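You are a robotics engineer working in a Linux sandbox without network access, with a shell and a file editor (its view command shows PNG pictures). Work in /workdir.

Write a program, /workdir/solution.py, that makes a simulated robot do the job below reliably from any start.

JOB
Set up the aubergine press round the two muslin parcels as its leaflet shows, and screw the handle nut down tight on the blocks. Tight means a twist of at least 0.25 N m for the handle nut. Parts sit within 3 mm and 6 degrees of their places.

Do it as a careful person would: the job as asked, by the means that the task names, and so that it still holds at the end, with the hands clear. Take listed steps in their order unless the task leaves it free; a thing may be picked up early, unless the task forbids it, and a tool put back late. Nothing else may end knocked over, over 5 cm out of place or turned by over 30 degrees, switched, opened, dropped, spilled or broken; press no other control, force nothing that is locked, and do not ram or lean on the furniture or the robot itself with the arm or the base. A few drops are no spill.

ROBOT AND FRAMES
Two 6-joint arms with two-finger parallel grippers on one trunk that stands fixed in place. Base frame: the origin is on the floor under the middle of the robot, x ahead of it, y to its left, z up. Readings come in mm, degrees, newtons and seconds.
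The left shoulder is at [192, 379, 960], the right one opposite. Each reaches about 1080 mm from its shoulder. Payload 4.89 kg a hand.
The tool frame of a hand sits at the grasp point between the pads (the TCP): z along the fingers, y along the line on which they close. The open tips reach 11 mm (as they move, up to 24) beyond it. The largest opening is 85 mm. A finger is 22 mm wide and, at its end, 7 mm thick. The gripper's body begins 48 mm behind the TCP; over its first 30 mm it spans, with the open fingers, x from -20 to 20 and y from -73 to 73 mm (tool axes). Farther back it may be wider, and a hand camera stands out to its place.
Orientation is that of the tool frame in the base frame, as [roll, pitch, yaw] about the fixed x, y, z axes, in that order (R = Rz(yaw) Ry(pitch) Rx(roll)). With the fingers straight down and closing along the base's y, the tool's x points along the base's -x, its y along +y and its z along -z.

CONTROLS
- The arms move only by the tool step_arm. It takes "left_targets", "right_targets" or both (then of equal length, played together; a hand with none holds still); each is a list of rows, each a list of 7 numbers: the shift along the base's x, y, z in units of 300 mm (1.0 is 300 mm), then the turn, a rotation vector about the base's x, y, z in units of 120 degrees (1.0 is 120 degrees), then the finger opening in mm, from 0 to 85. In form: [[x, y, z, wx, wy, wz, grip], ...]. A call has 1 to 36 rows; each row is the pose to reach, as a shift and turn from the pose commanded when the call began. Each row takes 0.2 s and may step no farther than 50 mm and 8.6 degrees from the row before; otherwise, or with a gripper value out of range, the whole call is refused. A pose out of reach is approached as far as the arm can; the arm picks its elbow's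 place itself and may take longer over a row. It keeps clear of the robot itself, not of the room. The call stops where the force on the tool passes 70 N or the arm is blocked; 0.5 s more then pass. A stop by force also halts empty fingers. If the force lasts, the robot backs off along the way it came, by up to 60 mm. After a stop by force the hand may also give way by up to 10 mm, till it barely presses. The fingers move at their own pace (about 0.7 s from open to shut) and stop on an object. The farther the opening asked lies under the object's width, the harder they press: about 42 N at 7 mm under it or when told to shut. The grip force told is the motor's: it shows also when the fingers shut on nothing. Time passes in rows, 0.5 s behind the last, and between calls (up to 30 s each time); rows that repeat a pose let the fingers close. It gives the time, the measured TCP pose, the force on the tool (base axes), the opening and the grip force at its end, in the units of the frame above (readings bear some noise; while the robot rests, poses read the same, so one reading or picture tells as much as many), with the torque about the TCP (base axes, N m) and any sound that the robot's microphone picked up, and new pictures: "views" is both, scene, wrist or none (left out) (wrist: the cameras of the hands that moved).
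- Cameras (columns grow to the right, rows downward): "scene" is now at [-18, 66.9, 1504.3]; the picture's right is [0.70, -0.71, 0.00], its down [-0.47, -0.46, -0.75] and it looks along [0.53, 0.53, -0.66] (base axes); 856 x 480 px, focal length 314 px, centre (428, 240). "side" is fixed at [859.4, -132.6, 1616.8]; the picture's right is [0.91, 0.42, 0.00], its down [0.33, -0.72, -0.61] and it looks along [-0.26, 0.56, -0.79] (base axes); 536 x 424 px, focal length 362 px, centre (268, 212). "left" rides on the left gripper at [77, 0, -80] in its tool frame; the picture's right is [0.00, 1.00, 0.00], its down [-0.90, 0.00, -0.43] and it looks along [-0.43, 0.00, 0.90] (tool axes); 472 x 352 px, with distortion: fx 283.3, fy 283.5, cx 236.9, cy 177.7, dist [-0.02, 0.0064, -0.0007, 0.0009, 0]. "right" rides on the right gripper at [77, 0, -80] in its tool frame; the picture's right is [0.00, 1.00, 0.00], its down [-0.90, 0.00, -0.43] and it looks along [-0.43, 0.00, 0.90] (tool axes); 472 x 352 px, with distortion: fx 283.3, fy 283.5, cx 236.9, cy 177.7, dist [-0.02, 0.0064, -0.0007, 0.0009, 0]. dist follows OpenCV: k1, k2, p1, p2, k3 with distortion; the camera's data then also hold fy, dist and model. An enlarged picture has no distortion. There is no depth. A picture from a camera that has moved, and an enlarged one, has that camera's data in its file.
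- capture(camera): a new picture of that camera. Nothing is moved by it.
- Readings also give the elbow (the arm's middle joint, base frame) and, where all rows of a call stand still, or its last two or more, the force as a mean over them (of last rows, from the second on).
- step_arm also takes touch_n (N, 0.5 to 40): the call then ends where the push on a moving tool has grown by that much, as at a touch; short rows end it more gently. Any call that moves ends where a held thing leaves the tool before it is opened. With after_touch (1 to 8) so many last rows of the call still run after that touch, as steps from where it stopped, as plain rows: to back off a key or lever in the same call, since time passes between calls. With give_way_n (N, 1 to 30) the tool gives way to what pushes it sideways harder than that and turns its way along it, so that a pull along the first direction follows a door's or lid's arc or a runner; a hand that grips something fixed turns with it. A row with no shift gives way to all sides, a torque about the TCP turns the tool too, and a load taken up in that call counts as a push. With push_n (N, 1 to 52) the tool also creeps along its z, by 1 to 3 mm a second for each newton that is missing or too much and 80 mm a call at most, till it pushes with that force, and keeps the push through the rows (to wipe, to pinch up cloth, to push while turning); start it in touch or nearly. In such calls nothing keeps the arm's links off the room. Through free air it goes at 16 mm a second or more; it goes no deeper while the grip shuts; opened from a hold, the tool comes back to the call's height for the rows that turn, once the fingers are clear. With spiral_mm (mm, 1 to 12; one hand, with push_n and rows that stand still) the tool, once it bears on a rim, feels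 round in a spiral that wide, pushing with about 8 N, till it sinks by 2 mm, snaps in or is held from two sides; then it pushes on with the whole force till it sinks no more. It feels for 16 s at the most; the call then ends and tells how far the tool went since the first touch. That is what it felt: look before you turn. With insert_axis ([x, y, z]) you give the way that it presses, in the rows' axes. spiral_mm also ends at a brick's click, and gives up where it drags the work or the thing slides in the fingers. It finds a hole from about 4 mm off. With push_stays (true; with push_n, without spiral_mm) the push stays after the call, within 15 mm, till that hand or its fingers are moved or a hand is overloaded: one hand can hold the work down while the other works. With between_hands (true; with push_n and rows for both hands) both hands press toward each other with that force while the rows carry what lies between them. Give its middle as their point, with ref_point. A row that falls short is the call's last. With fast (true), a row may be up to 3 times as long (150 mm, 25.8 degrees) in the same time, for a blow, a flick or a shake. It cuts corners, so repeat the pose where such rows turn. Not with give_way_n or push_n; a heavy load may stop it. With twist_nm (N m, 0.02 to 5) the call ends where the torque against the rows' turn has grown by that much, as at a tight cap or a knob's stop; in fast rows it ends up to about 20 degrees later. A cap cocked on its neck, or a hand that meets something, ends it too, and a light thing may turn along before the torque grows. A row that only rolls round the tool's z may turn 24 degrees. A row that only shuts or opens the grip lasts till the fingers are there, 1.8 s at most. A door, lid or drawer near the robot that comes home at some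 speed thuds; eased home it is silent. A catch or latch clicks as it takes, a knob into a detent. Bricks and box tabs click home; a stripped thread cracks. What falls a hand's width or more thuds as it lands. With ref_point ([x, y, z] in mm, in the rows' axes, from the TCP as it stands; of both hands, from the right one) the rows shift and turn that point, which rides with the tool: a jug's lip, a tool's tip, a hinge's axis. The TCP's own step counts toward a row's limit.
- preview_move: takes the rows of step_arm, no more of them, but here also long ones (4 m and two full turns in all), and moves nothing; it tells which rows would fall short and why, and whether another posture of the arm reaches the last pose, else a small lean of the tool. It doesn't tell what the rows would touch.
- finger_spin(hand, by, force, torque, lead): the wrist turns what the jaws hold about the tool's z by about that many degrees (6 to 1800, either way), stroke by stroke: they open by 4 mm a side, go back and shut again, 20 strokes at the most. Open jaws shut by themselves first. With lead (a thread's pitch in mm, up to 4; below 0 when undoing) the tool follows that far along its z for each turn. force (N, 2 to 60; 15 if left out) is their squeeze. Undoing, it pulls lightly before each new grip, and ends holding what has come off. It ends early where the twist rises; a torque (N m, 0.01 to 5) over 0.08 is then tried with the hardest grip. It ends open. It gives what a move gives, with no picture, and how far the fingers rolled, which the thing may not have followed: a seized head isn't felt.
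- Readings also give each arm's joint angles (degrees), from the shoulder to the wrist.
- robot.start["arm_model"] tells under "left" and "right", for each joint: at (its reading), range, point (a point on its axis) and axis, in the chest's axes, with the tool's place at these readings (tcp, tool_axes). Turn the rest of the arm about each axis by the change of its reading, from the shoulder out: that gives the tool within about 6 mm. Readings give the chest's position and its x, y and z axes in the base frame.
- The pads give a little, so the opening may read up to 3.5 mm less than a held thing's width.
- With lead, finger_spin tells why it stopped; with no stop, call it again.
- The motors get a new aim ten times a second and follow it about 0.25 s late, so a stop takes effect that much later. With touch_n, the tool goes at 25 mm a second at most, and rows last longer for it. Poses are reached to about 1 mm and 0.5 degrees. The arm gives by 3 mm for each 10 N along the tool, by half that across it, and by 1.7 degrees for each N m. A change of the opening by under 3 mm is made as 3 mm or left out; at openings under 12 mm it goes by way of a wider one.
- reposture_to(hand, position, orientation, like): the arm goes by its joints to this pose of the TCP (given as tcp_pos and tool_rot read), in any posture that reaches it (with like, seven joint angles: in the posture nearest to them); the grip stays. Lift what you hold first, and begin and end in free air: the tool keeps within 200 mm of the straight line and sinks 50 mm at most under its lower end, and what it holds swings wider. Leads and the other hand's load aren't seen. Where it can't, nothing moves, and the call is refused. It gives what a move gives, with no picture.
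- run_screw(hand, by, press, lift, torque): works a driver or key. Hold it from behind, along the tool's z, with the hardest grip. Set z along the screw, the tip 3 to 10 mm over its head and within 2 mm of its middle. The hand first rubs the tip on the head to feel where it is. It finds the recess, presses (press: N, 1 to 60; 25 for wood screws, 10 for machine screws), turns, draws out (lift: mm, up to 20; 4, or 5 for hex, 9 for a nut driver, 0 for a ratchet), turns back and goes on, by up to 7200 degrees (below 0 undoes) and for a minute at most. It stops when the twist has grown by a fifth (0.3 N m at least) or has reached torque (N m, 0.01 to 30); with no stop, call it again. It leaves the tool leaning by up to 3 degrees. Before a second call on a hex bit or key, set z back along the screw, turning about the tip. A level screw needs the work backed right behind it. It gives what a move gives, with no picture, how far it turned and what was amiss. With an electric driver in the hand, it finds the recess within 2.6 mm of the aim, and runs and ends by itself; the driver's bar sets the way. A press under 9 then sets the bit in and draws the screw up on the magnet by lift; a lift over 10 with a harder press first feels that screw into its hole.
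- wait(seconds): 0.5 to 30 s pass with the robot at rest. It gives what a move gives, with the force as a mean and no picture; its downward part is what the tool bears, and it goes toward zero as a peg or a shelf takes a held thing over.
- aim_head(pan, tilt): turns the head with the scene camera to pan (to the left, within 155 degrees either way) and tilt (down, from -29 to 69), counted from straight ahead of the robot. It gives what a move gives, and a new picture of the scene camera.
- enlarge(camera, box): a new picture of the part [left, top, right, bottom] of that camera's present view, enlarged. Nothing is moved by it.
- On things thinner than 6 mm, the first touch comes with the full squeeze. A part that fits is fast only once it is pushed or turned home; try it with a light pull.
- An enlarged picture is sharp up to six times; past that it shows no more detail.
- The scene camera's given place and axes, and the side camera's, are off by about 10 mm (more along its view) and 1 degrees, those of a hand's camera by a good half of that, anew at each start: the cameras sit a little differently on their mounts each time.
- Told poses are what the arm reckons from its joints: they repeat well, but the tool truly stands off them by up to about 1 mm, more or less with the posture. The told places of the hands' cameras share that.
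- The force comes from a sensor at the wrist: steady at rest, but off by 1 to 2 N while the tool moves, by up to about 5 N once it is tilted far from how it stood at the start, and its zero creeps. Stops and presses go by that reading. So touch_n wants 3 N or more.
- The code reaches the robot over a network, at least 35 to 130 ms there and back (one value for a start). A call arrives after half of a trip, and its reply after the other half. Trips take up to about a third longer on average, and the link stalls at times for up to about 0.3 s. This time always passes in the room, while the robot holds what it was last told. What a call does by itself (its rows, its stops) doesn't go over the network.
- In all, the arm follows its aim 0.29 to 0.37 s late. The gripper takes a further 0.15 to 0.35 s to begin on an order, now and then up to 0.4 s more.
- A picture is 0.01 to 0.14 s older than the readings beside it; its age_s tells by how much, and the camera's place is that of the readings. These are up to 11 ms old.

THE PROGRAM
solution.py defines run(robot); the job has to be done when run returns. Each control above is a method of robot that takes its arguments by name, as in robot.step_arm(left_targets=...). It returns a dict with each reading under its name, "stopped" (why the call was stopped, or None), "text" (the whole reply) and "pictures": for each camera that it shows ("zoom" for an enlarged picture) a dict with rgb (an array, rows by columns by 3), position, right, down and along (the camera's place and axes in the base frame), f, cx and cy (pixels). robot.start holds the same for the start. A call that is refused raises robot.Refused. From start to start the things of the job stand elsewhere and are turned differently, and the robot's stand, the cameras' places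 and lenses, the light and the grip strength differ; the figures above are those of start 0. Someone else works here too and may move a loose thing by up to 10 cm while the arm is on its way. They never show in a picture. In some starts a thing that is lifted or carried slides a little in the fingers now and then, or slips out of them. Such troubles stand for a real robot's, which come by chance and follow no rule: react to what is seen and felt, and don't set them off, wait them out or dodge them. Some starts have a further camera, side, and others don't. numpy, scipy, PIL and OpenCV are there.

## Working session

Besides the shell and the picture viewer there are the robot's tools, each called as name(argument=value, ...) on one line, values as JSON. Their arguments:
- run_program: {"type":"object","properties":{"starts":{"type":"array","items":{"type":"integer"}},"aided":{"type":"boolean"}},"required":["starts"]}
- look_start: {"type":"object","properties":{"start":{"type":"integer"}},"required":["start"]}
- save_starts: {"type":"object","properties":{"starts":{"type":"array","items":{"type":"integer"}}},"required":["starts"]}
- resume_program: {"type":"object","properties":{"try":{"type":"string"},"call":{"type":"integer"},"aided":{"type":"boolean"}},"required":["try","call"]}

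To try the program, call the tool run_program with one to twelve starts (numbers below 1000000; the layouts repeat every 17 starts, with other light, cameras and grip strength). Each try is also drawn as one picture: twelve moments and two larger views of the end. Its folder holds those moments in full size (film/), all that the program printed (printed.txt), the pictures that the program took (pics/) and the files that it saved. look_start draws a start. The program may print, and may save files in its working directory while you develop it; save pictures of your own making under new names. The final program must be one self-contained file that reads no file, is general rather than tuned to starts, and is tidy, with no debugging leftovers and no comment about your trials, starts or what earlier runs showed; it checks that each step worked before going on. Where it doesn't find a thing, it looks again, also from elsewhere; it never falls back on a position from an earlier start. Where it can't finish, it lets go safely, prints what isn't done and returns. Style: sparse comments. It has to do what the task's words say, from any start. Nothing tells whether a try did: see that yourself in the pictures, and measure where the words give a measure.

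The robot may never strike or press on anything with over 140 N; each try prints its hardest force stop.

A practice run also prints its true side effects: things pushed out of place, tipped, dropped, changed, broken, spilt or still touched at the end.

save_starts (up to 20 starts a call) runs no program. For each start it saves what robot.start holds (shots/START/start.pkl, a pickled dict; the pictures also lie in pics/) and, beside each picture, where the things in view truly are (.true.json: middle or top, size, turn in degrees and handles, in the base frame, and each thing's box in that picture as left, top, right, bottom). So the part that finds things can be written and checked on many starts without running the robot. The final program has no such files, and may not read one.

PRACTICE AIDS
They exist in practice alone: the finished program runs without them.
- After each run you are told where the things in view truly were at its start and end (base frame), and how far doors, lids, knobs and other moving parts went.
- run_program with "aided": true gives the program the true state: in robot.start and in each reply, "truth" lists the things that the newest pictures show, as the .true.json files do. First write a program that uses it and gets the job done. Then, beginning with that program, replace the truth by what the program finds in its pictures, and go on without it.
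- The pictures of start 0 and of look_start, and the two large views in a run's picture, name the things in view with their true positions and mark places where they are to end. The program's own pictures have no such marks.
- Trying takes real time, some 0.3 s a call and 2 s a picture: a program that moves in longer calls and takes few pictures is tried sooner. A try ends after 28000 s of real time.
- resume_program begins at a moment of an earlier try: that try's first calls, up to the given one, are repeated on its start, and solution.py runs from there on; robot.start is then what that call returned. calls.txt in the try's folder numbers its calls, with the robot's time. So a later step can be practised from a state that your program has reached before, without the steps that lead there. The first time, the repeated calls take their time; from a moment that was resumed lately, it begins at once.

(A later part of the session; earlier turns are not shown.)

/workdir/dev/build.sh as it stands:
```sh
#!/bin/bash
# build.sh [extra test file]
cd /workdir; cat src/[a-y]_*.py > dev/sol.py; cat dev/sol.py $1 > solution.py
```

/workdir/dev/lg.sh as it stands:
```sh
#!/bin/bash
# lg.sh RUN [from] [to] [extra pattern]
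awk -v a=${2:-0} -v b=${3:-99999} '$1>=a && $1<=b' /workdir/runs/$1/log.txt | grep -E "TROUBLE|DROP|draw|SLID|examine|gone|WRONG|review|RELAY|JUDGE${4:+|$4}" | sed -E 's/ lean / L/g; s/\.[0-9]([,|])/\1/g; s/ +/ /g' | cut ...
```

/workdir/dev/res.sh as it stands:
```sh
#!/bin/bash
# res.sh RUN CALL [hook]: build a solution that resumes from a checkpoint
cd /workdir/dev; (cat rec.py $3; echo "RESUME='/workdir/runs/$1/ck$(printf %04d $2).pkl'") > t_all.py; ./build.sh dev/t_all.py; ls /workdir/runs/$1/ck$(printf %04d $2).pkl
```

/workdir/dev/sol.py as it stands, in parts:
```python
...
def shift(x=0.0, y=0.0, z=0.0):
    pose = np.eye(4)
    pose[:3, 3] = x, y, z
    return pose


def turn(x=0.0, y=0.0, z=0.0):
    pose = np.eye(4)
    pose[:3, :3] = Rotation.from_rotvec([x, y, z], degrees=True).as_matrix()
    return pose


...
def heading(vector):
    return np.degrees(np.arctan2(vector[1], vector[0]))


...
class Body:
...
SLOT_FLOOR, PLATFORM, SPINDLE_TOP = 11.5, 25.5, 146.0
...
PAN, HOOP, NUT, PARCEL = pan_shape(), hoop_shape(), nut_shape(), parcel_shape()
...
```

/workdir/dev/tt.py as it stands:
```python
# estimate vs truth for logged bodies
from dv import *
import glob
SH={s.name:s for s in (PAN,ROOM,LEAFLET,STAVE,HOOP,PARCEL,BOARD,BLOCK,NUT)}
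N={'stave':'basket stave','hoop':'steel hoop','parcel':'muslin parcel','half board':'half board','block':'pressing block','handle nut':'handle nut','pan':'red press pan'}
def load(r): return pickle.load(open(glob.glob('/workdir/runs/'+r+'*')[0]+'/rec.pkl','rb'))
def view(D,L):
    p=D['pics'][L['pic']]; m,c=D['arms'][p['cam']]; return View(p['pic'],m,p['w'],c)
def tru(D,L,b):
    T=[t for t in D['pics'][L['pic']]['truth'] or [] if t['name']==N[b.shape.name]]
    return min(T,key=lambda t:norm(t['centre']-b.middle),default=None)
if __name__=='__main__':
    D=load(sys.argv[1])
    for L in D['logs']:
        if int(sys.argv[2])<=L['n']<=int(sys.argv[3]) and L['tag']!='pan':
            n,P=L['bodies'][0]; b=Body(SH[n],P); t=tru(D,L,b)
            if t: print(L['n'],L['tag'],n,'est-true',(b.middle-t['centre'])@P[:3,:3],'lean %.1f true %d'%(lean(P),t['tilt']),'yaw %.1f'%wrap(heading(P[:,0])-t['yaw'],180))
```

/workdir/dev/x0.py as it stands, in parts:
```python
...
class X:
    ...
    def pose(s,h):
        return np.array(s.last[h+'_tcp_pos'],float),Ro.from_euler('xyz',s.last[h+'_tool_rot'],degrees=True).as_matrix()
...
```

```bash
cd /workdir; cat src/b_vision.py src/c_search.py
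```

```text
# ---------------------------------------------------------------- pictures

CAMERA = shift(77, 0, -80) @ turn(y=-25.5) @ turn(z=90)
HAND_PICTURE, HAND_FOCAL = np.array([472, 352]), 283.0


def camera_pose(picture):
    axes = np.array([picture["right"], picture["down"], picture["along"]]).T
    pose = shift(*picture["position"])
    pose[:3, :3] = Rotation.from_matrix(axes).as_matrix()
    return pose


def sample(image, pixels):
    flat = pixels.reshape(-1, pixels.shape[-2], 2).astype(np.float32)
    values = cv2.remap(image, flat, None, cv2.INTER_LINEAR, borderMode=cv2.BORDER_REPLICATE)
    return values.reshape(pixels.shape[:-1] + image.shape[2:])


class View:
    """A picture with its camera; mount is how far that sits off its told place, cast the table's colour in it."""

    def __init__(self, picture, mount=np.eye(4), opening=None, cast=(-12, 10)):
        rgb, self.cast = picture["rgb"], cast
        self.f, self.centre = picture["f"], np.array([picture["cx"], picture["cy"]]) - 0.5
        if "dist" in picture:
            ideal = np.array([[self.f, 0, self.centre[0]], [0, self.f, self.centre[1]], [0, 0, 1]])
            lens = ideal.copy()
            lens[1, 1] = picture["fy"]
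            rgb = cv2.undistort(rgb, lens, np.array(picture["dist"], float), None, ideal)
        self.rgb = cv2.GaussianBlur(rgb.astype(np.float32), (0, 0), 0.7)
        self.tone = 100 * np.sqrt(self.rgb / 255)
        self.size = np.array(rgb.shape[1::-1])
        self.told = camera_pose(picture)
        self.pose = self.told @ mount
        self.tool = self.told @ inv(CAMERA)
        self.screens = [] if opening is None else [Body(gripper(round(opening)).fingers, self.tool)]

    def project(self, points):
        local = apply(inv(self.pose), points)
        depth = np.maximum(local[..., 2], 1.0)
        return local[..., :2] / depth[..., None] * self.f + self.centre, depth

    def frames(self, points):
        pixels, _ = self.project(points)
        return ((pixels > 4) & (pixels < self.size - 5)).all(-1)

    @cached_property
    def lines(self):
        """The direction of the picture's edges, as complex numbers of twice their angle."""
        square = ((cv2.Sobel(self.tone, -1, 0, 1) - 1j * cv2.Sobel(self.tone, -1, 1, 0)) ** 2).sum(-1) / 64
        return square / (abs(square) + 6)

    def chroma(self, points):
        rgb = sample(self.rgb, self.project(points)[0]) + 1
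        return 100 * np.log(rgb[..., ::2] / rgb[..., 1:2])

    def matches(self, points, tint):
        """From 0 to 1: how well the colours at the points agree with a tint."""
        spread = 8 + 0.004 * (tint[0] - 25) ** 2, 8
        return np.exp(-(((self.chroma(points) - self.cast - tint) / spread) ** 2).sum(-1) / 4) * self.frames(points)

    def shows(self, points, bodies=()):
        seen = self.frames(points)
        eye = self.pose[:3, 3]
        for body in [*bodies, *self.screens]:
            rays = points - eye
            off = norm(np.cross(rays, body.middle - eye), axis=1) / norm(rays, axis=1)
            close = seen & (off < body.shape.radius)
            if close.any():
                local = inv(body.pose)
                seen[close] = ~body.shape.hides(apply(local, points[close]), apply(local, eye))
        return seen


def facing(edges, eye):
    """Which edge samples make a line for this eye, and the directions across them."""
    sight = eye - edges[:, :3]
    a, b = (edges[:, 6:9] * sight).sum(1) > 0, (edges[:, 9:12] * sight).sum(1) > 0
    across = np.cross(sight, edges[:, 3:6])
    return np.where(edges[:, 12] > 0, a != b, a | b) & (norm(across, axis=1) > 0.2 * norm(sight, axis=1)), across


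def find_edges(view, body, others, window):
    """Looks across each visible edge of the body for the picture's edge.

    Gives the offsets in mm, their derivatives by the body's twist, and the contrasts.
    """
    edges = moved_edges(body.pose, body.shape.edges)
    keep, across = facing(edges, view.pose[:3, 3])
    keep[keep] = view.shows(edges[keep, :3], [body, *others])
    if not keep.any():
        return np.zeros(0), np.zeros((0, 6)), np.zeros(0)
    points, across = edges[keep, :3], across[keep] / norm(across[keep], axis=1)[:, None]
    pixels, depth = view.project(points)
    along = view.project(points + edges[keep, 3:6])[0] - pixels
    along /= norm(along, axis=1)[:, None]
    normal = along[:, ::-1] * (-1, 1)
    scale = ((view.project(points + across)[0] - pixels) * normal).sum(1)
    reach = max(1.5, window * view.f / np.median(depth))
    steps = np.arange(-np.ceil(reach) - 1, np.ceil(reach) + 1.1, 0.5)
    comb = pixels[:, None] + steps[None, :, None] * normal[:, None]
    profile = sum(sample(view.tone, comb + k * along[:, None]) for k in (-2, 0, 2)) / 3
    slope = norm(profile[:, 2:] - profile[:, :-2], axis=2)
    left, middle, right = slope[:, :-2], slope[:, 1:-1], slope[:, 2:]
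    merit = ((middle > left) & (middle >= right)) * np.sqrt(middle) * np.exp(-(steps[2:-2] / reach) ** 2)
    best = np.arange(len(points)), merit.argmax(1)
    fine = (left - right)[best] / np.minimum((left - 2 * middle + right)[best], -1e-6)
    offsets = (steps[2:-2][best[1]] + 0.25 * np.clip(fine, -1, 1)) / scale
    local = across @ body.pose[:3, :3]
    jacobian = np.c_[local, np.radians(np.cross(body.shape.edges[keep, :3], local))]
    return offsets, jacobian, middle[best] * (merit[best] > 0)


def normal_equations(view, body, others, window):
    offsets, jacobian, contrast = find_edges(view, body, others, window)
    weights = np.clip(contrast / 4, 0, 1) ** 2 / (1 + (2.5 * offsets / window) ** 2) ** 2
    return jacobian.T * weights @ jacobian, jacobian.T * weights @ offsets


def on_level(body, spread=3.0, yaw=5.0, height=0.02, tilt=0.002):
    """How far a body may be off when it rests on a level surface, as a matrix of twists."""
    return np.kron(np.eye(2), body.pose[:3, :3].T) @ np.diag([spread, spread, height, tilt, tilt, yaw])


def anyhow(body, spread=3.0, angle=5.0):
    """How far a body may be off when it lies at any slant, as a matrix of twists about its middle."""
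    freedom = np.diag([spread] * 3 + [angle] * 3)
    freedom[:3, 3:] = np.radians(angle) * np.cross(body.shape.middle, np.eye(3)).T
    return freedom


def in_fingers(body, tool, slide=3.0, swing=3.0):
    """How far a body may be off between a tool's pads, as a matrix of twists."""
    local = inv(body.pose) @ tool
    x, y, z = local[:3, :3].T
    pivot = local[:3, 3] + 15 * z
    slides = [np.r_[axis * size, 0, 0, 0] for axis, size in ((x, slide), (y, 1.0), (z, slide))]
    turns = [np.r_[np.radians(np.cross(pivot, axis)), axis] * size for axis, size in ((x, 0.2), (y, swing), (z, 0.5))]
    return np.array(slides + turns).T


def play(view, body):
    """How far a distant view may have a body off the place where other views have it."""
    return np.clip((norm(body.middle - view.pose[:3, 3]) - 260) / 80, 0, 2)


def fit(body, views, freedom, others=(), windows=(3, 2, 1.5, 1, 1)):
    """Moves the body, within its freedom, until its edges lie on those in the views."""
    own = np.eye(len(views)) * (len(views) > 1)
    freedoms = [np.c_[freedom, np.kron(row, np.eye(6, 3)) * 0.5 * play(view, body)] for view, row in zip(views, own)]
    start, x = body.pose, np.zeros(freedoms[0].shape[1])
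    for window in np.repeat(windows, 2):
        matrix, vector = np.eye(len(x)), -x
        for view, free in zip(views, freedoms):
            a, b = normal_equations(view, Body(body.shape, start @ twist(free @ x)), others, window)
            matrix, vector = matrix + free.T @ a @ free, vector + free.T @ b
        x = x + np.linalg.solve(matrix, vector)
    body.pose = start @ twist(freedom @ x[:freedom.shape[1]])


def support(body, views, others=()):
    """The share of the body's visible edges that the views bear out."""
    hits = total = 0
    for view in views:
        offsets, jacobian, contrast = find_edges(view, body, others, 2.5)
        slack = max(0.7, 0.7 * norm(body.middle - view.pose[:3, 3]) / view.f)
        shifts = play(view, body) * np.vstack([(0, 0), arc(0.33, 6), arc(0.67, 12), arc(1, 16)])
        errors = offsets - shifts @ view.pose[:3, :2].T @ body.pose[:3, :3] @ jacobian[:, :3].T
        hits += ((abs(errors) < slack) @ np.clip(contrast / 3, 0, 1)).max()
        total += len(offsets)
    return hits / max(total, 30)


def best_fit(tries, views, freedom, others=(), windows=(3, 2, 1.5, 1), favour=0.04):
    """Fits each of the bodies, and gives the best support with its body; the first one is favoured."""
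    for body in tries:
        fit(body, views, freedom(body), others, windows)
    merits = [support(body, views, others) for body in tries]
    best = np.argmax([merits[0] + favour, *merits[1:]])
    return merits[best], tries[best]


def slipped(body, tool, view, slides, others=()):
    """The pose of a held body that has plainly slid down or swung between the pads, or None."""
    pads, closing = shift(*apply(tool, (0, 0, 15))), tool[:3, 1]

    def moved(slide, swing):
        return shift(z=-slide) @ pads @ turn(*closing * swing) @ inv(pads) @ body.pose

    def merit(slide, swing):
        tried = Body(body.shape, moved(slide, swing))
        offsets, jacobian, contrast = find_edges(view, tried, others, 2.0)
        weights = (1 - (jacobian[:, :3] @ (closing @ tried.pose[:3, :3])) ** 2) ** 2
        hits = np.clip(contrast / 3, 0, 1) * np.exp(-(offsets / 0.9) ** 2)
        return weights @ hits / (weights.sum() + 1) - 0.008 * abs(swing)

    merits = {move: merit(*move) for move in product(slides, np.arange(-9, 10, 1.5))}
    best = max(merits, key=merits.get)
    still = max(merit(slide, swing) for slide in (-1, 0, 1) for swing in (-0.7, 0, 0.7))
    slipped.info = best, merits[best], still
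    return moved(*best) if merits[best] > max(0.45, still + 0.12) else None


# ---------------------------------------------------------------- finding things

def ground(centre, half, step, z):
    axis = np.arange(-half, half + step / 2, step)
    x, y = np.meshgrid(axis + centre[0], axis + centre[1])
    return np.dstack([x, y, np.full_like(x, z)])


def overlay(image, points, weights, step):
    """For each cell of a grid, the weighted sum of the image at the points round it."""
    cells = np.round(points[:, :2] / step).astype(int)
    half = abs(cells).max()
    kernel = np.zeros((2 * half + 1, 2 * half + 1), np.float32)
    np.add.at(kernel, (cells[:, 1] + half, cells[:, 0] + half), weights)
    return cv2.filter2D(image.astype(np.float32), -1, kernel, borderType=cv2.BORDER_CONSTANT)


def edge_field(views, grid, step):
    """The direction of the pictures' edges on a level grid, as complex numbers of twice their angle."""
    total, count = 0, 0
    for view in views:
        tone = sample(view.tone, view.project(grid)[0])
        square = ((cv2.Sobel(tone, -1, 0, 1) - 1j * cv2.Sobel(tone, -1, 1, 0)) ** 2).sum(-1) / (8 * step) ** 2
        framed = view.frames(grid)
        total, count = total + framed * square / (abs(square) + 2), count + framed
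    return gaussian_filter(total / np.maximum(count, 1), 0.7)


def from_above(shape, rest):
    """The edges and the top face that a shape shows from straight above."""
    eye = 3000 * UP
    edges = moved_edges(rest, shape.edges)
    edges = edges[facing(edges, eye)[0] & ~shape.hides(apply(inv(rest), edges[:, :3]), apply(inv(rest), eye))]
    heights = np.arange(0.5, min(Body(shape, rest).heights[1], 110), 2.0)
    cells = np.stack([ground((0, 0), 90, 3, z).reshape(-1, 3) for z in heights], 1)
    inside = Body(shape, rest).distance(cells.reshape(-1, 3)).reshape(cells.shape[:2]) < -0.2
    tops = np.c_[cells[:, 0, :2], (inside * heights).max(1)]
    return edges, tops[inside.any(1)]


def search(shape, views, centre, half, floor=TRAY, rest=np.eye(4), count=4, step=1.5):
    """The likeliest poses of a shape that rests on a level floor, by its outline and colour."""
    edges, face = from_above(shape, rest)
    levels = np.round(edges[:, 2] / 6)
    fields = {k: edge_field(views, ground(centre, half, step, floor + edges[levels == k, 2].mean()), step)
              for k in np.unique(levels) if (levels == k).mean() > 0.08}
    grid = ground(centre, half, step, floor + np.median(face[:, 2]))
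    colour = sum(v.matches(grid, shape.tint) for v in views) / np.maximum(sum(v.frames(grid) for v in views), 1)
    yaws = np.arange(0, shape.period, min(9.0, 240 / shape.radius))
    scores = []
    for yaw in yaws:
        turned = moved_edges(turn(z=yaw), edges)
        along = (turned[:, 3] + 1j * turned[:, 4]) ** 2 / len(edges)
        lines = sum(overlay(part(field), turned[levels == k], part(along[levels == k]), step)
                    for k, field in fields.items() for part in (np.real, np.imag))
        scores.append(lines * overlay(colour, apply(turn(z=yaw), face), 1 / len(face), step))
    best, which = np.max(scores, 0), np.argmax(scores, 0)
    peaks = np.argwhere((best == maximum_filter(best, 9)) & (best > 0.06))
    peaks = sorted(map(tuple, peaks), key=lambda cell: -best[cell])[:count]
    return [Body(shape, at(*grid[cell][:2], floor, yaws[which[cell]]) @ rest) for cell in peaks]


def tumble(shape, views, centre, half, others):
    """The likeliest poses of a shape that lies anyhow, by a random search that narrows down."""
    random = np.random.default_rng()
    grid = np.stack([ground(centre, half + shape.radius / 2, 5, z) for z in np.arange(TABLE, TABLE + 175, 5)], 2)
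    cells = grid.reshape(-1, 3)
    free = np.pad(np.ones(np.subtract(grid.shape[:3], (2, 2, 1)), bool), ((1, 1), (1, 1), (0, 1))).ravel()
    free &= np.min([body.distance(cells) for body in others], axis=0) > -3
    shown = [view.shows(cells, others) for view in views]
    tinted = sum(seen * view.matches(grid.reshape(len(grid), -1, 3), shape.tint).ravel() for view, seen in zip(views, shown))
    free &= sum(view.frames(cells) for view in views) > 1
    tinted = free * (tinted / np.maximum(sum(shown), 2)) ** 2 + 1e-9
    edges = shape.edges[::len(shape.edges) // 250 + 1]

    def cell(points):
        index = np.round((points - cells[0]) / 5).astype(int)
        return np.ravel_multi_index(np.moveaxis(index[..., [1, 0, 2]], -1, 0), grid.shape[:3], mode="clip")

    def placed(poses, points):
        return points @ poses[:, :3, :3].transpose(0, 2, 1) + poses[:, None, :3, 3]

    def colour(poses):
        inside = placed(poses, shape.core)
        return np.sqrt(tinted[cell(inside)]).mean(1) * free[cell(inside)].mean(1) ** 3 * (inside[..., 2].min(1) > TABLE - 2)

    def outlines(poses, fields):
        points, ends, hits, total = placed(poses, edges[:, :3]), placed(poses, edges[:, :3] + edges[:, 3:6]), 0, 0
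        for view, seen, field in zip(views, shown, fields):
            sight = placed(inv(poses), view.pose[None, :3, 3]) - edges[:, :3]
            a, b = (sight * edges[:, 6:9]).sum(-1) > 0, (sight * edges[:, 9:12]).sum(-1) > 0
            visible = np.where(edges[:, 12] > 0, a != b, a | b) & seen[cell(points)]
            pixels = view.project(points)[0]
            along = np.exp(-2j * np.angle((view.project(ends)[0] - pixels) @ (1, 1j)))
            hits, total = hits + (visible * (sample(field, pixels) @ (1, 1j) * along).real).sum(1), total + visible.sum(1)
        return hits / (total + 0.3 * total.mean() + 1)

    def about_middle(places, turns):
        poses = np.tile(np.eye(4), (len(places), 1, 1))
        poses[:, :3, :3], poses[:, :3, 3] = turns.as_matrix(), places + shape.middle - turns.apply(shape.middle)
        return poses

    def best(poses, merits, count):
        """The best poses, but not too many from any one place."""
        order, taken = np.argsort(-merits), Counter()
        places = map(tuple, placed(poses[order], shape.middle[None])[:, 0, :2] // 40)
        return poses[list(islice((k for k, place in zip(order, places) if taken.update([place]) or taken[place] <= count / 8), count))]

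    places = cells[random.choice(len(cells), 150000, p=tinted / tinted.sum())]
    turns = Rotation.from_quat(random.normal(size=(len(places), 4)))
    poses = about_middle(places - shape.middle - turns.apply(random.choice(shape.core, len(places)) - shape.middle), turns)
    poses = best(poses, np.concatenate([colour(part) for part in np.split(poses, 10)]), 12000)
    for count, brood, step in ((600, 1, 4), (400, 15, 4), (250, 20, 3), (150, 30, 2.5), (80, 40, 2), (40, 60, 1.4), (24, 80, 1)):
        fields = [gaussian_filter(view.lines, step * view.f / norm(view.pose[:3, 3] - np.r_[centre[:2], TABLE]) * 0.7) for view in views]
        fields = [np.dstack([field.real, field.imag]).astype(np.float32) for field in fields]
        steps = random.normal(size=(len(poses), brood, 6)) * step * (np.arange(brood) > 0)[:, None]
        steps = steps.reshape(-1, 6)
        tries = np.repeat(poses, brood, 0) @ about_middle(0.7 * steps[:, :3], Rotation.from_rotvec(0.025 * steps[:, 3:]))
        merits = np.concatenate([colour(part) * outlines(part, fields) for part in np.array_split(tries, 6)]).reshape(-1, brood)
        poses = best(tries[np.arange(len(poses)) * brood + merits.argmax(1)], merits.max(1), count)
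    return [Body(shape, pose) for pose in poses]


def likeness(body, views, others=()):
    """From 0 to 1: how well a body's edges and colour agree with the views."""
    place = shift(*body.middle[:2], body.heights[0])
    face = apply(place, from_above(body.shape, inv(place) @ body.pose)[1])
    shown = [face[view.shows(face, others)] for view in views]
    colour = sum(view.matches(points, body.shape.tint).sum() for view, points in zip(views, shown) if len(points))
    return colour / max(sum(map(len, shown)), 1) * support(body, views, others)


def turn_right_side_up(parcel, views):
    """Turns a parcel's model over if the purple underside shows where it has the top."""
    face, purple = np.c_[0.6 * segment(43.2, 7.6, 9.7) + (0, 10), np.zeros(19)], 0.0
    for view, (height, side) in product(views, ((0, -1), (51.9, 1))):
        points = apply(parcel.pose, face + height * UP)
        sight = view.pose[:3, 3] - points[0]
        if side * sight @ parcel.pose[:3, 2] > 0:
            purple += (np.median((view.chroma(points) - view.cast).sum(1)) - 9) * sight @ parcel.pose[:3, 2]
    if purple > 0:
        parcel.pose = parcel.pose @ shift(z=51.9) @ turn(y=180)


def bare_table(points, views, bodies=()):
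    """For each point, how many views show bare table there and how many something else."""
    shown = np.array([v.shows(points, bodies) for v in views])
    plain = np.array([norm(v.chroma(points) - v.cast, axis=1) < 20 for v in views])
    return (shown & plain).sum(0), (shown & ~plain).sum(0)


def settle(body, views, others=()):
    """Puts a body down on the table or on a tray, whichever lies round it."""
    low = body.heights[0]
    grid = ground(body.middle, body.shape.radius + 8, 3, low + 1).reshape(-1, 3)
    table, tray = bare_table(grid[abs(body.distance(grid) - 5) < 2.5], views, [body, *others])
    body.pose = raised(body.pose, (TABLE if table.sum() > 0.8 * tray.sum() else TRAY) - low)


def colours(view, points):
    """Hue, saturation and value at the points' places in the view; all zero outside it."""
    pixels, _ = view.project(points)
    hsv = cv2.cvtColor(sample(view.rgb, pixels).reshape(-1, 1, 3) / 255, cv2.COLOR_RGB2HSV)
    inside = ((pixels >= 0) & (pixels <= view.size - 1)).all(-1)
    hue, saturation, value = np.moveaxis(hsv.reshape(points.shape) * inside[..., None], -1, 0)
    return wrap(hue), saturation, value


def is_red(view, points):
    hue, saturation, _ = colours(view, points)
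    return (abs(hue + 5) < 15) & (saturation > 0.22)


def spot_pan(view, centre, half):
    """The middle of the best red disc of the pan's size, or None."""
    step = max(1.5, half / 250)
    grid = ground(centre, half, step, TABLE + PLATFORM)
    radius = norm(ground((0, 0), 110, step, 0), axis=2)
    disc, ring = radius < 86, (radius > 88) & (radius < 110)
    kernel = (disc / disc.sum() - ring / ring.sum()).astype(np.float32)
    score = cv2.filter2D(is_red(view, grid).astype(np.float32), -1, kernel, borderType=cv2.BORDER_CONSTANT)
    return grid.reshape(-1, 3)[score.argmax(), :2] if score.max() > 0.5 else None


def spot_outline(views, shade, rim, frames, offsets):
    """The pose, in one of the frames and at one of the offsets, with a brighter shade inside a rim than outside it."""
    images, offsets = [shade(view.rgb + 5) for view in views], offsets.reshape(-1, 1, 3)
    best, found = 0.45, None
    for frame in frames:
        inner, outer = (apply(frame, offsets + rim(margin)) for margin in (-8, 8))
        ratios = [sample(image, view.project(inner)[0]) / sample(image, view.project(outer)[0])
                  for view, image in zip(views, images)]
        framed = np.array([view.frames(inner) for view in views])
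        score = (np.tanh(4 * np.log(ratios)) * framed).sum((0, 2)) / np.maximum(framed.sum((0, 2)), inner.shape[1])
        if score.max() > best:
            best, found = score.max(), frame @ shift(*offsets[score.argmax(), 0])
    return found


def spot_table(view, pan):
    """The table is bluer than what lies before it and beside it."""
    def rim(margin):
        points = [(x, -FRONT - 5 - 3 * margin, 0) for x in np.linspace(-600, 600, 20)]
        return points + [(side * (HALF_WIDTH + 2 * margin), y, 0) for side in (-1, 1) for y in range(-150, 300, 50)]
    frames = [at(*pan, TABLE, heading(pan) - 90 + yaw) for yaw in range(-42, 43, 2)]
    return spot_outline([view], lambda rgb: rgb[..., 2] / rgb[..., 0], rim, frames, ground((0, 0), 180, 5, 0))


def spot_leaflet(views, table):
    """The leaflet is a pale sheet that leans back on the table's far half."""
    def rim(margin):
        points = [(x, -margin) for x in np.linspace(-195, 195, 14)]
        points += [(side * (210 + margin), s) for side in (-1, 1) for s in np.linspace(20, 280, 7)]
        return [(x, 0.5 * s, 0.866 * s) for x, s in points]
    frames = [table @ turn(z=yaw) for yaw in range(-16, 17)]
    return spot_outline(views, lambda rgb: rgb[..., 0], rim, frames, ground((0, 240), 120, 3, 0))


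def spot_tray(shape, views, near, others):
    """A tray is browner than the table round it."""
    a, b, _ = shape.corners.max(0)

    def rim(margin):
        return ([(x, side * (b + margin / 2), 8) for side in (-1, 1) for x in np.linspace(20 - a, a - 20, 8)]
                + [(side * (a + margin / 2), y, 8) for side in (-1, 1) for y in np.linspace(20 - b, b - 20, 8)])
    frames = [near @ turn(z=yaw) for yaw in range(-20, 21, 2)]
    pose = spot_outline(views, lambda rgb: rgb[..., 0] / rgb[..., 2], rim, frames, ground((0, 0), 112, 4, 0))
    if pose is None:
        return None
    tray = Body(shape, pose)
    fit(tray, views, on_level(tray), others, (5, 4, 3, 2, 1.5))
    return tray if support(tray, views, others) > 0.45 else None


def sight_pan(view, near):
    """The pan as a camera that may sit askew has it, but for eighths of a turn; None if it isn't there."""
    centre = spot_pan(view, near, 190)
    if centre is None:
        return None
    tries = [pan for z in (-12, -6, 0, 6, 12) for pan in search(PAN, [view], centre, 120, TABLE + z, count=1)]
    for pan in tries:
        fit(pan, [view], np.diag([5, 5, 8, 1, 1, 2]), windows=(2, 1.5, 1, 0.8))
    pan = max(tries, key=lambda p: support(p, [view]), default=None)
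    return pan if pan and support(pan, [view]) > 0.72 else None


def turn_to_spout(sightings):
    """Turns the sighted pans by eighths to the yaw that has red at the spout's place and a rib across."""
    first = heading(sightings[0][1].pose[:, 0])
    merit = np.zeros(8)
    for view, pan in sightings:
        pan.pose = pan.pose @ turn(z=45 * round(wrap(first - heading(pan.pose[:, 0])) / 45))
        for k in range(8):
            turned = Body(PAN, pan.pose @ turn(z=45 * k))
            merit[k] += is_red(view, apply(turned.pose, box(-6, 6, -99, -92, 22, 23))).mean() + 8 * support(turned, [view])
    for _, pan in sightings:
        pan.pose = pan.pose @ turn(z=45 * merit.argmax())


def solve_mount(sightings):
    """The hand camera's mount and the pan's pose from several sightings; None if they disagree."""
    turn_to_spout(sightings)
    terms = []
    for view, pan in sightings:
        fit(pan, [view], np.diag([2, 2, 2, 0.5, 0.5, 1]), windows=(1, 0.8))
        spread = inv(normal_equations(view, pan, (), 0.8)[0]) + np.diag([0.25, 0.25, 0.25, 0.08, 0.08, 0.08]) ** 2
        terms.append((view.told, inv(view.pose) @ pan.pose, np.linalg.cholesky(inv(spread)).T))

    def errors(x):
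        pose = inv(at(x[6], x[7], TABLE, x[8]))
        return np.concatenate([w @ untwist(pose @ told @ twist(x[:6]) @ seen) for told, seen, w in terms]
                              + [x[:6] / [6, 6, 6, 0.6, 0.6, 0.6]])

    x = np.r_[np.zeros(6), pan.pose[:2, 3], heading(pan.pose[:, 0])]
    x = least_squares(errors, least_squares(errors, x).x, loss="cauchy", f_scale=2).x
    if abs(errors(x)).max() > 8:
        return None
    return twist(x[:6]), at(x[6], x[7], TABLE, x[8])


def table_colour(sightings):
    ring = np.vstack([prism(arc(radius), 0, 0) for radius in (100, 110, 120)])
    return np.median(np.vstack([v.chroma(apply(p.pose, ring))[v.shows(apply(p.pose, ring), [p])]
                                for v, p in sightings]), axis=0)
```

```bash
cd /workdir/dev; echo "STOP=3" > hook_s3.py; ./res.sh 040_start53 67 hook_s3.py
```

```text
/workdir/runs/040_start53/ck0067.pkl
```

resume_program(try="040_start53", call=67)

```text
start 53: the program ran to its end; ended at 385 s after 78 calls; force stops 0; side effects: none; picture: runs/041_start53/film.png
truly, at the start (base frame, mm): red press pan middle [774.0, -49.0, 813.0], turned -96.0 degrees; basket stave middle [815.0, 297.0, 795.0], turned -175.0 degrees; basket stave middle [693.0, 297.0, 795.0], turned 165.0 degrees; basket stave middle [850.0, 170.0, 795.0], turned -90.0 degrees; basket stave middle [755.0, 298.0, 795.0], turned -71.0 degrees; basket stave middle [889.0, 117.0, 795.0], turned -37.0 degrees; basket stave middle [893.0, 211.0, 795.0], turned -59.0 degrees; basket stave middle [954.0, 230.0, 795.0], turned -88.0 degrees; basket stave middle [763.0, 95.0, 795.0], turned 48.0 degrees; steel hoop middle [737.0, 200.0, 754.0], turned -90.0 degrees; muslin parcel middle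 [906.0, -265.0, 771.0], turned -95.0 degrees; half board middle [700.0, -329.0, 758.0], turned -18.0 degrees; pressing block middle [673.0, -229.0, 757.0], turned 3.0 degrees; muslin parcel middle [895.0, -380.0, 771.0], turned -95.0 degrees; half board middle [798.0, -372.0, 758.0], turned -73.0 degrees; pressing block middle [740.0, -254.0, 757.0], turned 95.0 degrees
truly, at the end (base frame, mm): red press pan middle [774.0, -49.0, 813.0], turned -96.0 degrees; basket stave middle [815.0, 297.0, 795.0], turned -175.0 degrees; basket stave middle [693.0, 297.0, 795.0], turned 165.0 degrees; basket stave middle [850.0, 170.0, 795.0], turned -90.0 degrees; basket stave middle [755.0, 298.0, 795.0], turned -71.0 degrees; basket stave middle [889.0, 117.0, 795.0], turned -37.0 degrees; basket stave middle [778.0, -104.0, 802.0], turned -6.0 degrees; basket stave middle [954.0, 230.0, 795.0], turned -88.0 degrees; basket stave middle [763.0, 95.0, 795.0], turned 48.0 degrees; steel hoop middle [737.0, 200.0, 754.0], turned -90.0 degrees; muslin parcel middle [810.0, -53.0, 792.0], turned -97.0 degrees; half board middle [700.0, -329.0, 758.0], turned -18.0 degrees; pressing block middle [673.0, -229.0, 757.0], turned 3.0 degrees; muslin parcel middle [757.0, -47.0, 792.0], turned 85.0 degrees; half board middle [798.0, -372.0, 758.0], turned -73.0 degrees; pressing block middle [740.0, -255.0, 757.0], turned 95.0 degrees
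reached 3 []
```

```bash
cd /workdir/dev; ./lg.sh 041_start53 0 999 "rescue|pass|plan|seat|placed|set_down"; ./res.sh 040_start53 157 hook_s3.py
```

```text
 80 184s review 1 14
 86 207s examine parcel(808,-156,770|-177.3 L47.1) 0.80 parcel(808,-156,769|-177.1 L47.3) 0.82 0.69
 88 232s draw parcel(808,-156,770|2.8 L47.1) [83.15 34.44] right 5.00 [ 0.52 -0.42 3.16] [ 0.6 -0.1 1.1] stopped in row 16 (right
 89 238s drawn [85.92 35.18 0.26] [-1. -0.1 -0.2] None
 102 264s review 1 14
 108 287s examine parcel(812,-157,769|7.1 L49.3) 0.77 parcel(812,-157,769|7.4 L47.9) 0.82 0.69
 108 287s rescue parcel(812,-157,769|7.4 L47.9) 0.67 right 42.06 53 60 PASS True [668.27 137.97 859.49] 46.41 34.50 [780.46 -50.39 765.5 ]
 121 330s pass [ 0.12 0.1 -0.1 -0.06 0.04 0.43] 34.40 [ 2.2 -0.2 -1.9] None
 128 349s seat [0.12 1.32 0. ] 0.39 height 1.74 0.92
 131 353s placed 1 [0.32 0.91 0.03] 0.45 0.98
 131 353s plan 2 stave(893,209,795|121.2 L0.0) left 10.00 12 28 1.65 direct
 140 376s hold [-0.64 -0. -2.57 -0. 0.27 -0.04] 0.87 12.10 [2.6 0. ] 0.71 0.58 SLID
 142 381s seat [0.86 0.06 0. ] 0.41 height 1.81 0.82
 145 385s placed 2 [ 1.13 -0.13 0.01] 0.47 0.97
/workdir/runs/040_start53/ck0157.pkl
```

resume_program(try="040_start53", call=157)

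```text
start 53: the program ran to its end; ended at 572 s after 70 calls; force stops 0; side effects: none; picture: runs/042_start53/film.png
truly, at the start (base frame, mm): red press pan middle [774.0, -49.0, 813.0], turned -96.0 degrees; basket stave middle [815.0, 297.0, 795.0], turned -175.0 degrees; basket stave middle [693.0, 297.0, 795.0], turned 165.0 degrees; basket stave middle [850.0, 170.0, 795.0], turned -90.0 degrees; basket stave middle [755.0, 298.0, 795.0], turned -71.0 degrees; basket stave middle [889.0, 117.0, 795.0], turned -37.0 degrees; basket stave middle [893.0, 211.0, 795.0], turned -59.0 degrees; basket stave middle [954.0, 230.0, 795.0], turned -88.0 degrees; basket stave middle [763.0, 95.0, 795.0], turned 48.0 degrees; steel hoop middle [737.0, 200.0, 754.0], turned -90.0 degrees; muslin parcel middle [906.0, -265.0, 771.0], turned -95.0 degrees; half board middle [700.0, -329.0, 758.0], turned -18.0 degrees; pressing block middle [673.0, -229.0, 757.0], turned 3.0 degrees; muslin parcel middle [895.0, -380.0, 771.0], turned -95.0 degrees; half board middle [798.0, -372.0, 758.0], turned -73.0 degrees; pressing block middle [740.0, -254.0, 757.0], turned 95.0 degrees
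truly, at the end (base frame, mm): red press pan middle [774.0, -49.0, 813.0], turned -96.0 degrees; basket stave middle [815.0, 297.0, 795.0], turned -175.0 degrees; basket stave middle [693.0, 297.0, 795.0], turned 165.0 degrees; basket stave middle [850.0, 170.0, 795.0], turned -90.0 degrees; basket stave middle [755.0, 298.0, 795.0], turned -71.0 degrees; basket stave middle [889.0, 117.0, 795.0], turned -37.0 degrees; basket stave middle [777.0, -104.0, 802.0], turned -5.0 degrees; basket stave middle [954.0, 230.0, 795.0], turned -88.0 degrees; basket stave middle [763.0, 95.0, 795.0], turned 48.0 degrees; steel hoop middle [737.0, 200.0, 754.0], turned -90.0 degrees; muslin parcel middle [811.0, -53.0, 792.0], turned -99.0 degrees; half board middle [700.0, -330.0, 758.0], turned -19.0 degrees; pressing block middle [674.0, -230.0, 757.0], turned 3.0 degrees; muslin parcel middle [754.0, -47.0, 792.0], turned 83.0 degrees; half board middle [799.0, -373.0, 758.0], turned -73.0 degrees; pressing block middle [740.0, -256.0, 757.0], turned 95.0 degrees
reached 3 ['a parcel seems to sit wrong']
```

```bash
cd /workdir/dev; ./lg.sh 042_start53 0 999 "rescue|pass|plan|seat|placed|other|set_down|in press|hold"
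```

```text
 170 434s examine parcel(902,-265,763|-0.6 L87.2) 0.83 parcel(902,-264,764|-0.6 L88.1) 0.82 0.64
 170 434s rescue parcel(902,-265,763|-0.5 L87.2) -0.05 right 2.79 53 68 PASS True [691.29 142.75 860.29] 42.90 34.50 [780.71 -49.99 765.5 ]
 177 456s hold [ 0.02 0. -0.48 0.01 -0.04 -0.01] 0.63 53.30 [-0. 1.5] 0.58 0.61
 180 466s hold [-0.03 -0.37 -0.04 0.01 -0.04 -6.07] 0.74 53.30 [-0. 0.] 0.65 0.65
 183 474s pass [-0.44 0.88 -0.12 -0.49 -0.11 -0. ] 33.10 [ 4.2 1.5 -3. ] None
 188 487s hold [ 0.13 -0.34 -0.32 0.01 -0.07 6.01] 0.90 33.10 [1.3 1.5] 0.72 0.72
 190 492s seat [0.43 0.28 0. ] 0.75 height 1.32 0.90
 193 496s other 0 [ 1.77 -0.09 0.03] 2.68 0.97
 193 496s placed 1 [-0.91 1.97 -0.01] 4.68 0.50
 193 496s TROUBLE a parcel seems to sit wrong
 211 533s in press parcel(753,-47,791|83.2 L0.1) 0.81 [-1.58 0.54 -0.28] 1.13
 211 533s in press parcel(810,-53,791|-98.0 L0.4) 0.67 [ 1.97 0.01 -0.23] 2.32
 211 533s review 2 14
 211 533s plan 2 stave(893,209,795|121.2 L0.0) left 10.00 12 28 1.65 direct
 220 555s hold [-0.02 -0.06 0.01 0.04 0.01 0.04] 0.84 12.10 [-0. 0.] 0.80 0.80
 222 563s hold [ 0.04 -0.06 0. 0.02 -0.02 0.01] 0.79 12.10 [-0. 0.] 0.61 0.79
 224 568s seat [ 0.45 -0.09 0. ] 0.29 height 0.50 0.85
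 227 572s placed 2 [ 0.34 -0.4 0.01] 0.44 0.99
```

View /workdir/runs/040_start57/film.png

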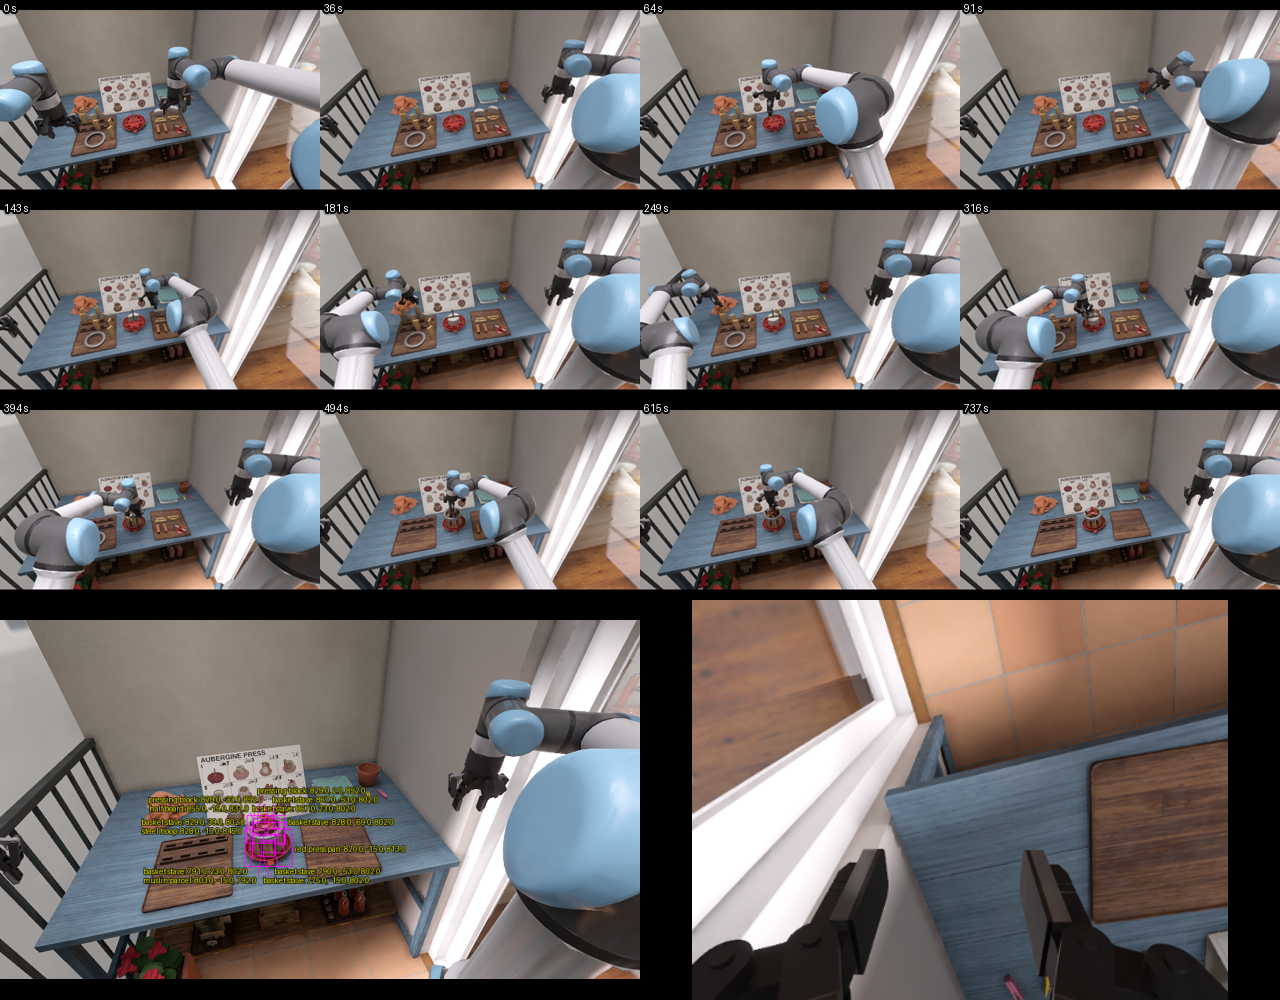

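```bash
cd /workdir; ls runs/040_start57 | grep -v "^ck\|^v0" ; grep -h "placed [01] \|other [01] " runs/040_start*/log.txt | sed -E 's/ +/ /g' | cut -c1-80; grep -h JUDGE runs/*/log.txt | cut -c1-70 | tail -20
```

```text
calls.txt
film
film.png
log.txt
pics
printed.txt
rec.pkl
solution.py
 55 140s placed 0 [-0.04 -0.31 0.09] 0.43 0.98
 90 215s other 0 [ 1.15 -0.64 0.09] 3.99 0.84
 90 215s placed 1 [ 0.54 -0.82 0.05] 0.20 0.98
 96 273s placed 0 [ 0.84 -0.14 0.07] 0.36 0.99
 110 295s other 0 [ 0.68 -0.44 0.07] 0.73 0.88
 110 295s placed 1 [ 1.04 -0.17 0.11] 0.46 1.00
 56 137s placed 0 [-0.18 -0.8 0.04] 0.27 0.93
 70 165s other 0 [-0.91 -0.28 0.07] 0.61 0.80
 70 165s placed 1 [-0.45 -0.2 0.07] 0.54 0.96
 108 257s placed 0 [0.38 0.09 0.11] 0.77 0.97
 122 284s other 0 [-0.18 -0.08 0.09] 0.37 0.94
 122 284s placed 1 [-0.71 -0.11 -0.03] 0.48 0.97
 56 147s placed 0 [-0.27 -0.29 0.01] 0.63 0.98
 72 183s other 0 [ 1.61 -0.22 -0.02] 2.13 0.89
 72 183s placed 1 [0.9 0.04 0.09] 0.31 0.98
 39 100s placed 0 [ 1. -0.36 -0.02] 0.86 0.99
 55 133s other 0 [ 0.6 0.12 -0.01] 0.69 0.98
 55 133s placed 1 [ 0.25 0.05 -0.06] 0.89 1.00
 56 142s placed 0 [-0.63 -0.89 -0.05] 0.31 0.98
 71 173s other 0 [ 0.24 -0.13 -0.07] 1.57 0.81
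 71 173s placed 1 [ 0.11 -0.25 -0.03] 0.41 0.90
 55 139s placed 0 [ 0.15 -0.2 0.06] 0.38 0.98
 56 144s placed 0 [-0.28 0.56 0.12] 0.38 1.00
 96 233s other 0 [-0.17 0.35 0.13] 1.06 0.86
 96 233s placed 1 [0.96 1.51 0.08] 1.64 0.98
 57 146s placed 0 [-0.11 -1.16 0.21] 0.34 0.95
 71 171s other 0 [ 0.04 -1. 0.21] 0.63 0.82
 71 171s placed 1 [1.02 0.17 0.09] 0.30 0.97
 56 133s placed 0 [ 0.64 -1.36 -0.04] 0.33 0.90
 71 163s other 0 [ 1.52 -0.09 -0.03] 3.87 0.83
 71 163s placed 1 [ 0.85 -0.06 0.06] 0.53 0.96
 56 137s placed 0 [ 0.64 -1.06 0.17] 0.24 0.97
 72 171s other 0 [ 0.59 -1.25 0.15] 0.35 0.83
 72 171s placed 1 [0.66 0.73 0.04] 0.98 0.94
 471  933s JUDGE stave 0.8/0 1.0/0 1.0/0 1.0/0 0.7/0 0.6/0 1.4/0 1.1/1
 447  870s JUDGE stave 0.7/0 1.3/0 1.2/0 0.5/0 1.3/0 0.5/0 0.6/0 0.9/0
 398  784s JUDGE stave x8 1.3/1; hoop x1 0.2/0; parcel x2 0.6/1; half 
 402  890s JUDGE stave x8 400.9/90; hoop x1 280.8/0; parcel x2 1.4/0; 
 448  890s JUDGE stave x8 1.3/1; hoop x1 1.8/0; parcel x2 1.4/1; half 
 383  732s JUDGE stave x8 1.1/0; hoop x1 0.8/0; parcel x2 1.1/1; half 
 422  807s JUDGE stave x8 1.0/1; hoop x1 0.4/0; parcel x2 2.1/1; half 
 627 1450s JUDGE stave x8 351.7/88; hoop x1 247.3/0; parcel x2 263.3/7
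 460 1182s JUDGE stave x8 143.2/90; hoop x1 275.1/0; parcel x2 2.3/0; 
 494 1026s JUDGE stave x8 1.3/1; hoop x1 0.3/0; parcel x2 1.7/1; half 
1266 3832s JUDGE stave x8 1.0/0; hoop x1 159.3/11; parcel x2 2.5/2; ha
2482 8350s JUDGE stave x8 13.0/21; hoop x1 48.6/62; parcel x2 4.3/4; h
 699 1623s JUDGE stave x8 1.0/1; hoop x1 1.2/0; parcel x2 1.4/2; half 
 469  867s JUDGE stave x8 1.2/1; hoop x1 0.6/0; parcel x2 1.3/0; half 
 566 1288s JUDGE stave x8 1.1/0; hoop x1 205.5/4; parcel x2 1.9/1; hal
 423 1290s JUDGE stave x8 87.5/72; hoop x1 258.8/0; parcel x2 2.2/1; h
 566 1657s JUDGE stave x8 90.2/90; hoop x1 297.3/0; parcel x2 2.1/2; h
 893 2638s JUDGE stave x8 5.7/7; hoop x1 27.1/46; parcel x2 2.9/2; hal
 847 2018s JUDGE stave x8 1.4/1; hoop x1 0.4/0; parcel x2 2.0/1; half 
 580 1578s JUDGE stave x8 90.2/90; hoop x1 297.3/0; parcel x2 2.1/2; h
```

```bash
cd /workdir/dev; cat ck.py; cat > p1.py <<'E'
import glob,pickle,sys,numpy as np
from sol import *
for r in sorted(glob.glob('../runs/03[4-9]_*')+glob.glob('../runs/04*')+glob.glob('../runs/024_*')):
    cks=sorted(glob.glob(r+'/ck*.pkl'))
    for c in cks:
        D=pickle.load(open(c,'rb'))
        if len(D['built'])>=3:
            o=[]
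            for k in (0,1):
                N=D['pan'][1]@turn(z=180*k)@shift(z=PLATFORM)
                b=Body(PARCEL,inv(N)@D['built'][k][1]); d=b.middle-PARCEL.middle
                o.append('x%5.1f y%5.1f |%4.1f| a%5.1f'%(d[0],d[1],norm(d[:2]),heading(b.pose[:,0])))
            print(r[8:],*o,sep='   '); break
E
python3 p1.py
```

```text
# offline job from a checkpoint
from tt import *
import sol
sol.log=lambda *a,**k:None
class Fake:
    Refused=Exception
def job(r,n,trays=True):
    f=sorted(f for f in glob.glob(f'/workdir/runs/{r}/ck*.pkl') if int(f[-8:-4])<=n)[-1]; D=pickle.load(open(f,'rb'))
    R=Fake(); R.start=D['start']; J=Job(R); u=lambda t:Body(SH[t[0]],t[1])
    J.pan=u(D['pan']); J.fixtures=[u(b) for b in D['fixtures']]; J.loose=[u(b) for b in D['loose']]; J.built={k:u(b) for k,b in D['built'].items()}; J.__dict__.update(D['st']); J.homes=[u(b) for b in D.get('homes') or [t for t in D['loose'] if t[0]!='stave']]
    for a,t in zip(J.arms,D['arms']): a.mount,a.cast,a.calibrated,a.opening=t
    A={a.name:a for a in J.arms}; J.views=[View(p,A[c].mount,w,A[c].cast) for p,c,w in D['views']]
    J.trays={TRAYS[k]:Body(TRAYS[k],p) for k,p in D.get('trays',{}).items()}
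    if J.views and not J.trays and trays: J.find_trays(J.views)
    for a,o in zip(J.arms,J.arms[::-1]): o.neighbour=[Body(PARKED_ARM,J.parking(a))]
    return J
024_start28   x  1.1 y  1.1 | 1.6| a -0.1   x  0.7 y  1.7 | 1.8| a  0.5
024_start29   x  1.0 y  2.0 | 2.2| a -0.9   x  0.2 y  1.0 | 1.0| a -0.2
024_start30   x -0.4 y  1.9 | 1.9| a  1.5   x  0.2 y  2.2 | 2.2| a  0.0
024_start31   x -2.2 y  2.6 | 3.4| a  0.2   x  0.2 y  0.9 | 0.9| a -0.0
024_start32   x  0.4 y  1.6 | 1.6| a -0.9   x -0.7 y  1.2 | 1.3| a  0.4
024_start33   x  0.7 y  3.2 | 3.3| a -0.0   x -0.3 y  0.6 | 0.6| a -0.1
034_start34   x  1.0 y  2.2 | 2.4| a  1.3   x -0.0 y  1.8 | 1.8| a -0.0
034_start36   x  0.8 y  2.6 | 2.7| a -0.4   x -0.3 y  1.7 | 1.7| a  0.2
034_start37   x -0.8 y  2.1 | 2.2| a -1.2   x  0.3 y  1.6 | 1.6| a  0.1
034_start38   x -2.2 y  2.5 | 3.3| a  4.3   x -0.3 y  1.1 | 1.2| a -0.0
034_start40   x -0.0 y  1.6 | 1.6| a  0.2   x  0.1 y  0.8 | 0.8| a -0.6
034_start41   x  0.4 y  1.6 | 1.7| a -0.4   x  0.4 y  0.8 | 0.9| a -0.0
034_start42   x -0.2 y  0.7 | 0.7| a -1.2   x -0.3 y  2.6 | 2.6| a  0.2
034_start43   x -0.2 y  1.1 | 1.1| a  0.4   x -0.4 y  2.4 | 2.5| a -0.6
034_start44   x -0.1 y  1.9 | 1.9| a -0.6   x  0.1 y  1.8 | 1.8| a  0.2
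034_start45   x  0.1 y  1.2 | 1.2| a  0.7   x -0.1 y  1.5 | 1.5| a  0.8
036_start35   x  0.3 y  1.5 | 1.5| a -0.7   x -0.9 y  0.8 | 1.2| a  0.4
037_start35   x  0.3 y  1.5 | 1.5| a -0.7   x -0.9 y  0.8 | 1.2| a  0.4
038_start35   x  0.3 y  1.5 | 1.5| a -0.7   x -0.9 y  0.8 | 1.2| a  0.4
039_start35   x  0.3 y  1.5 | 1.5| a -0.7   x -0.9 y  0.8 | 1.2| a  0.4
040_start46   x  0.8 y  2.6 | 2.8| a -4.0   x -0.9 y  1.2 | 1.5| a  0.2
040_start47   x -0.3 y  0.9 | 0.9| a  0.7   x  0.0 y  2.7 | 2.7| a  0.0
040_start48   x -0.9 y  1.2 | 1.5| a  0.6   x  0.4 y  1.9 | 1.9| a -0.3
040_start49   x  0.2 y  1.7 | 1.7| a -0.2   x -0.7 y  1.3 | 1.5| a -0.4
040_start50   x  0.2 y  3.2 | 3.2| a  2.1   x  0.1 y  0.7 | 0.7| a -0.3
040_start51   x  0.4 y  2.1 | 2.1| a -0.7   x -0.2 y  1.4 | 1.4| a -0.9
040_start52   x  0.1 y  1.8 | 1.8| a -1.6   x -0.3 y  1.5 | 1.5| a  0.4
040_start54   x -0.4 y  1.4 | 1.5| a  1.0   x  1.5 y  0.7 | 1.7| a  1.6
040_start55   x  1.0 y  1.5 | 1.8| a -0.5   x  0.0 y  0.6 | 0.6| a -0.2
040_start56   x  0.3 y  3.1 | 3.1| a  3.9   x -0.2 y  0.8 | 0.8| a -0.5
040_start57   x  1.2 y  2.2 | 2.5| a -0.3   x  0.7 y  0.9 | 1.2| a -0.9
041_start53   x  0.3 y  2.7 | 2.7| a -2.9   x  0.9 y  1.4 | 1.7| a  0.2
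042_start53   x -0.2 y  3.6 | 3.6| a -2.3   x  0.4 y  3.2 | 3.2| a -1.1
```

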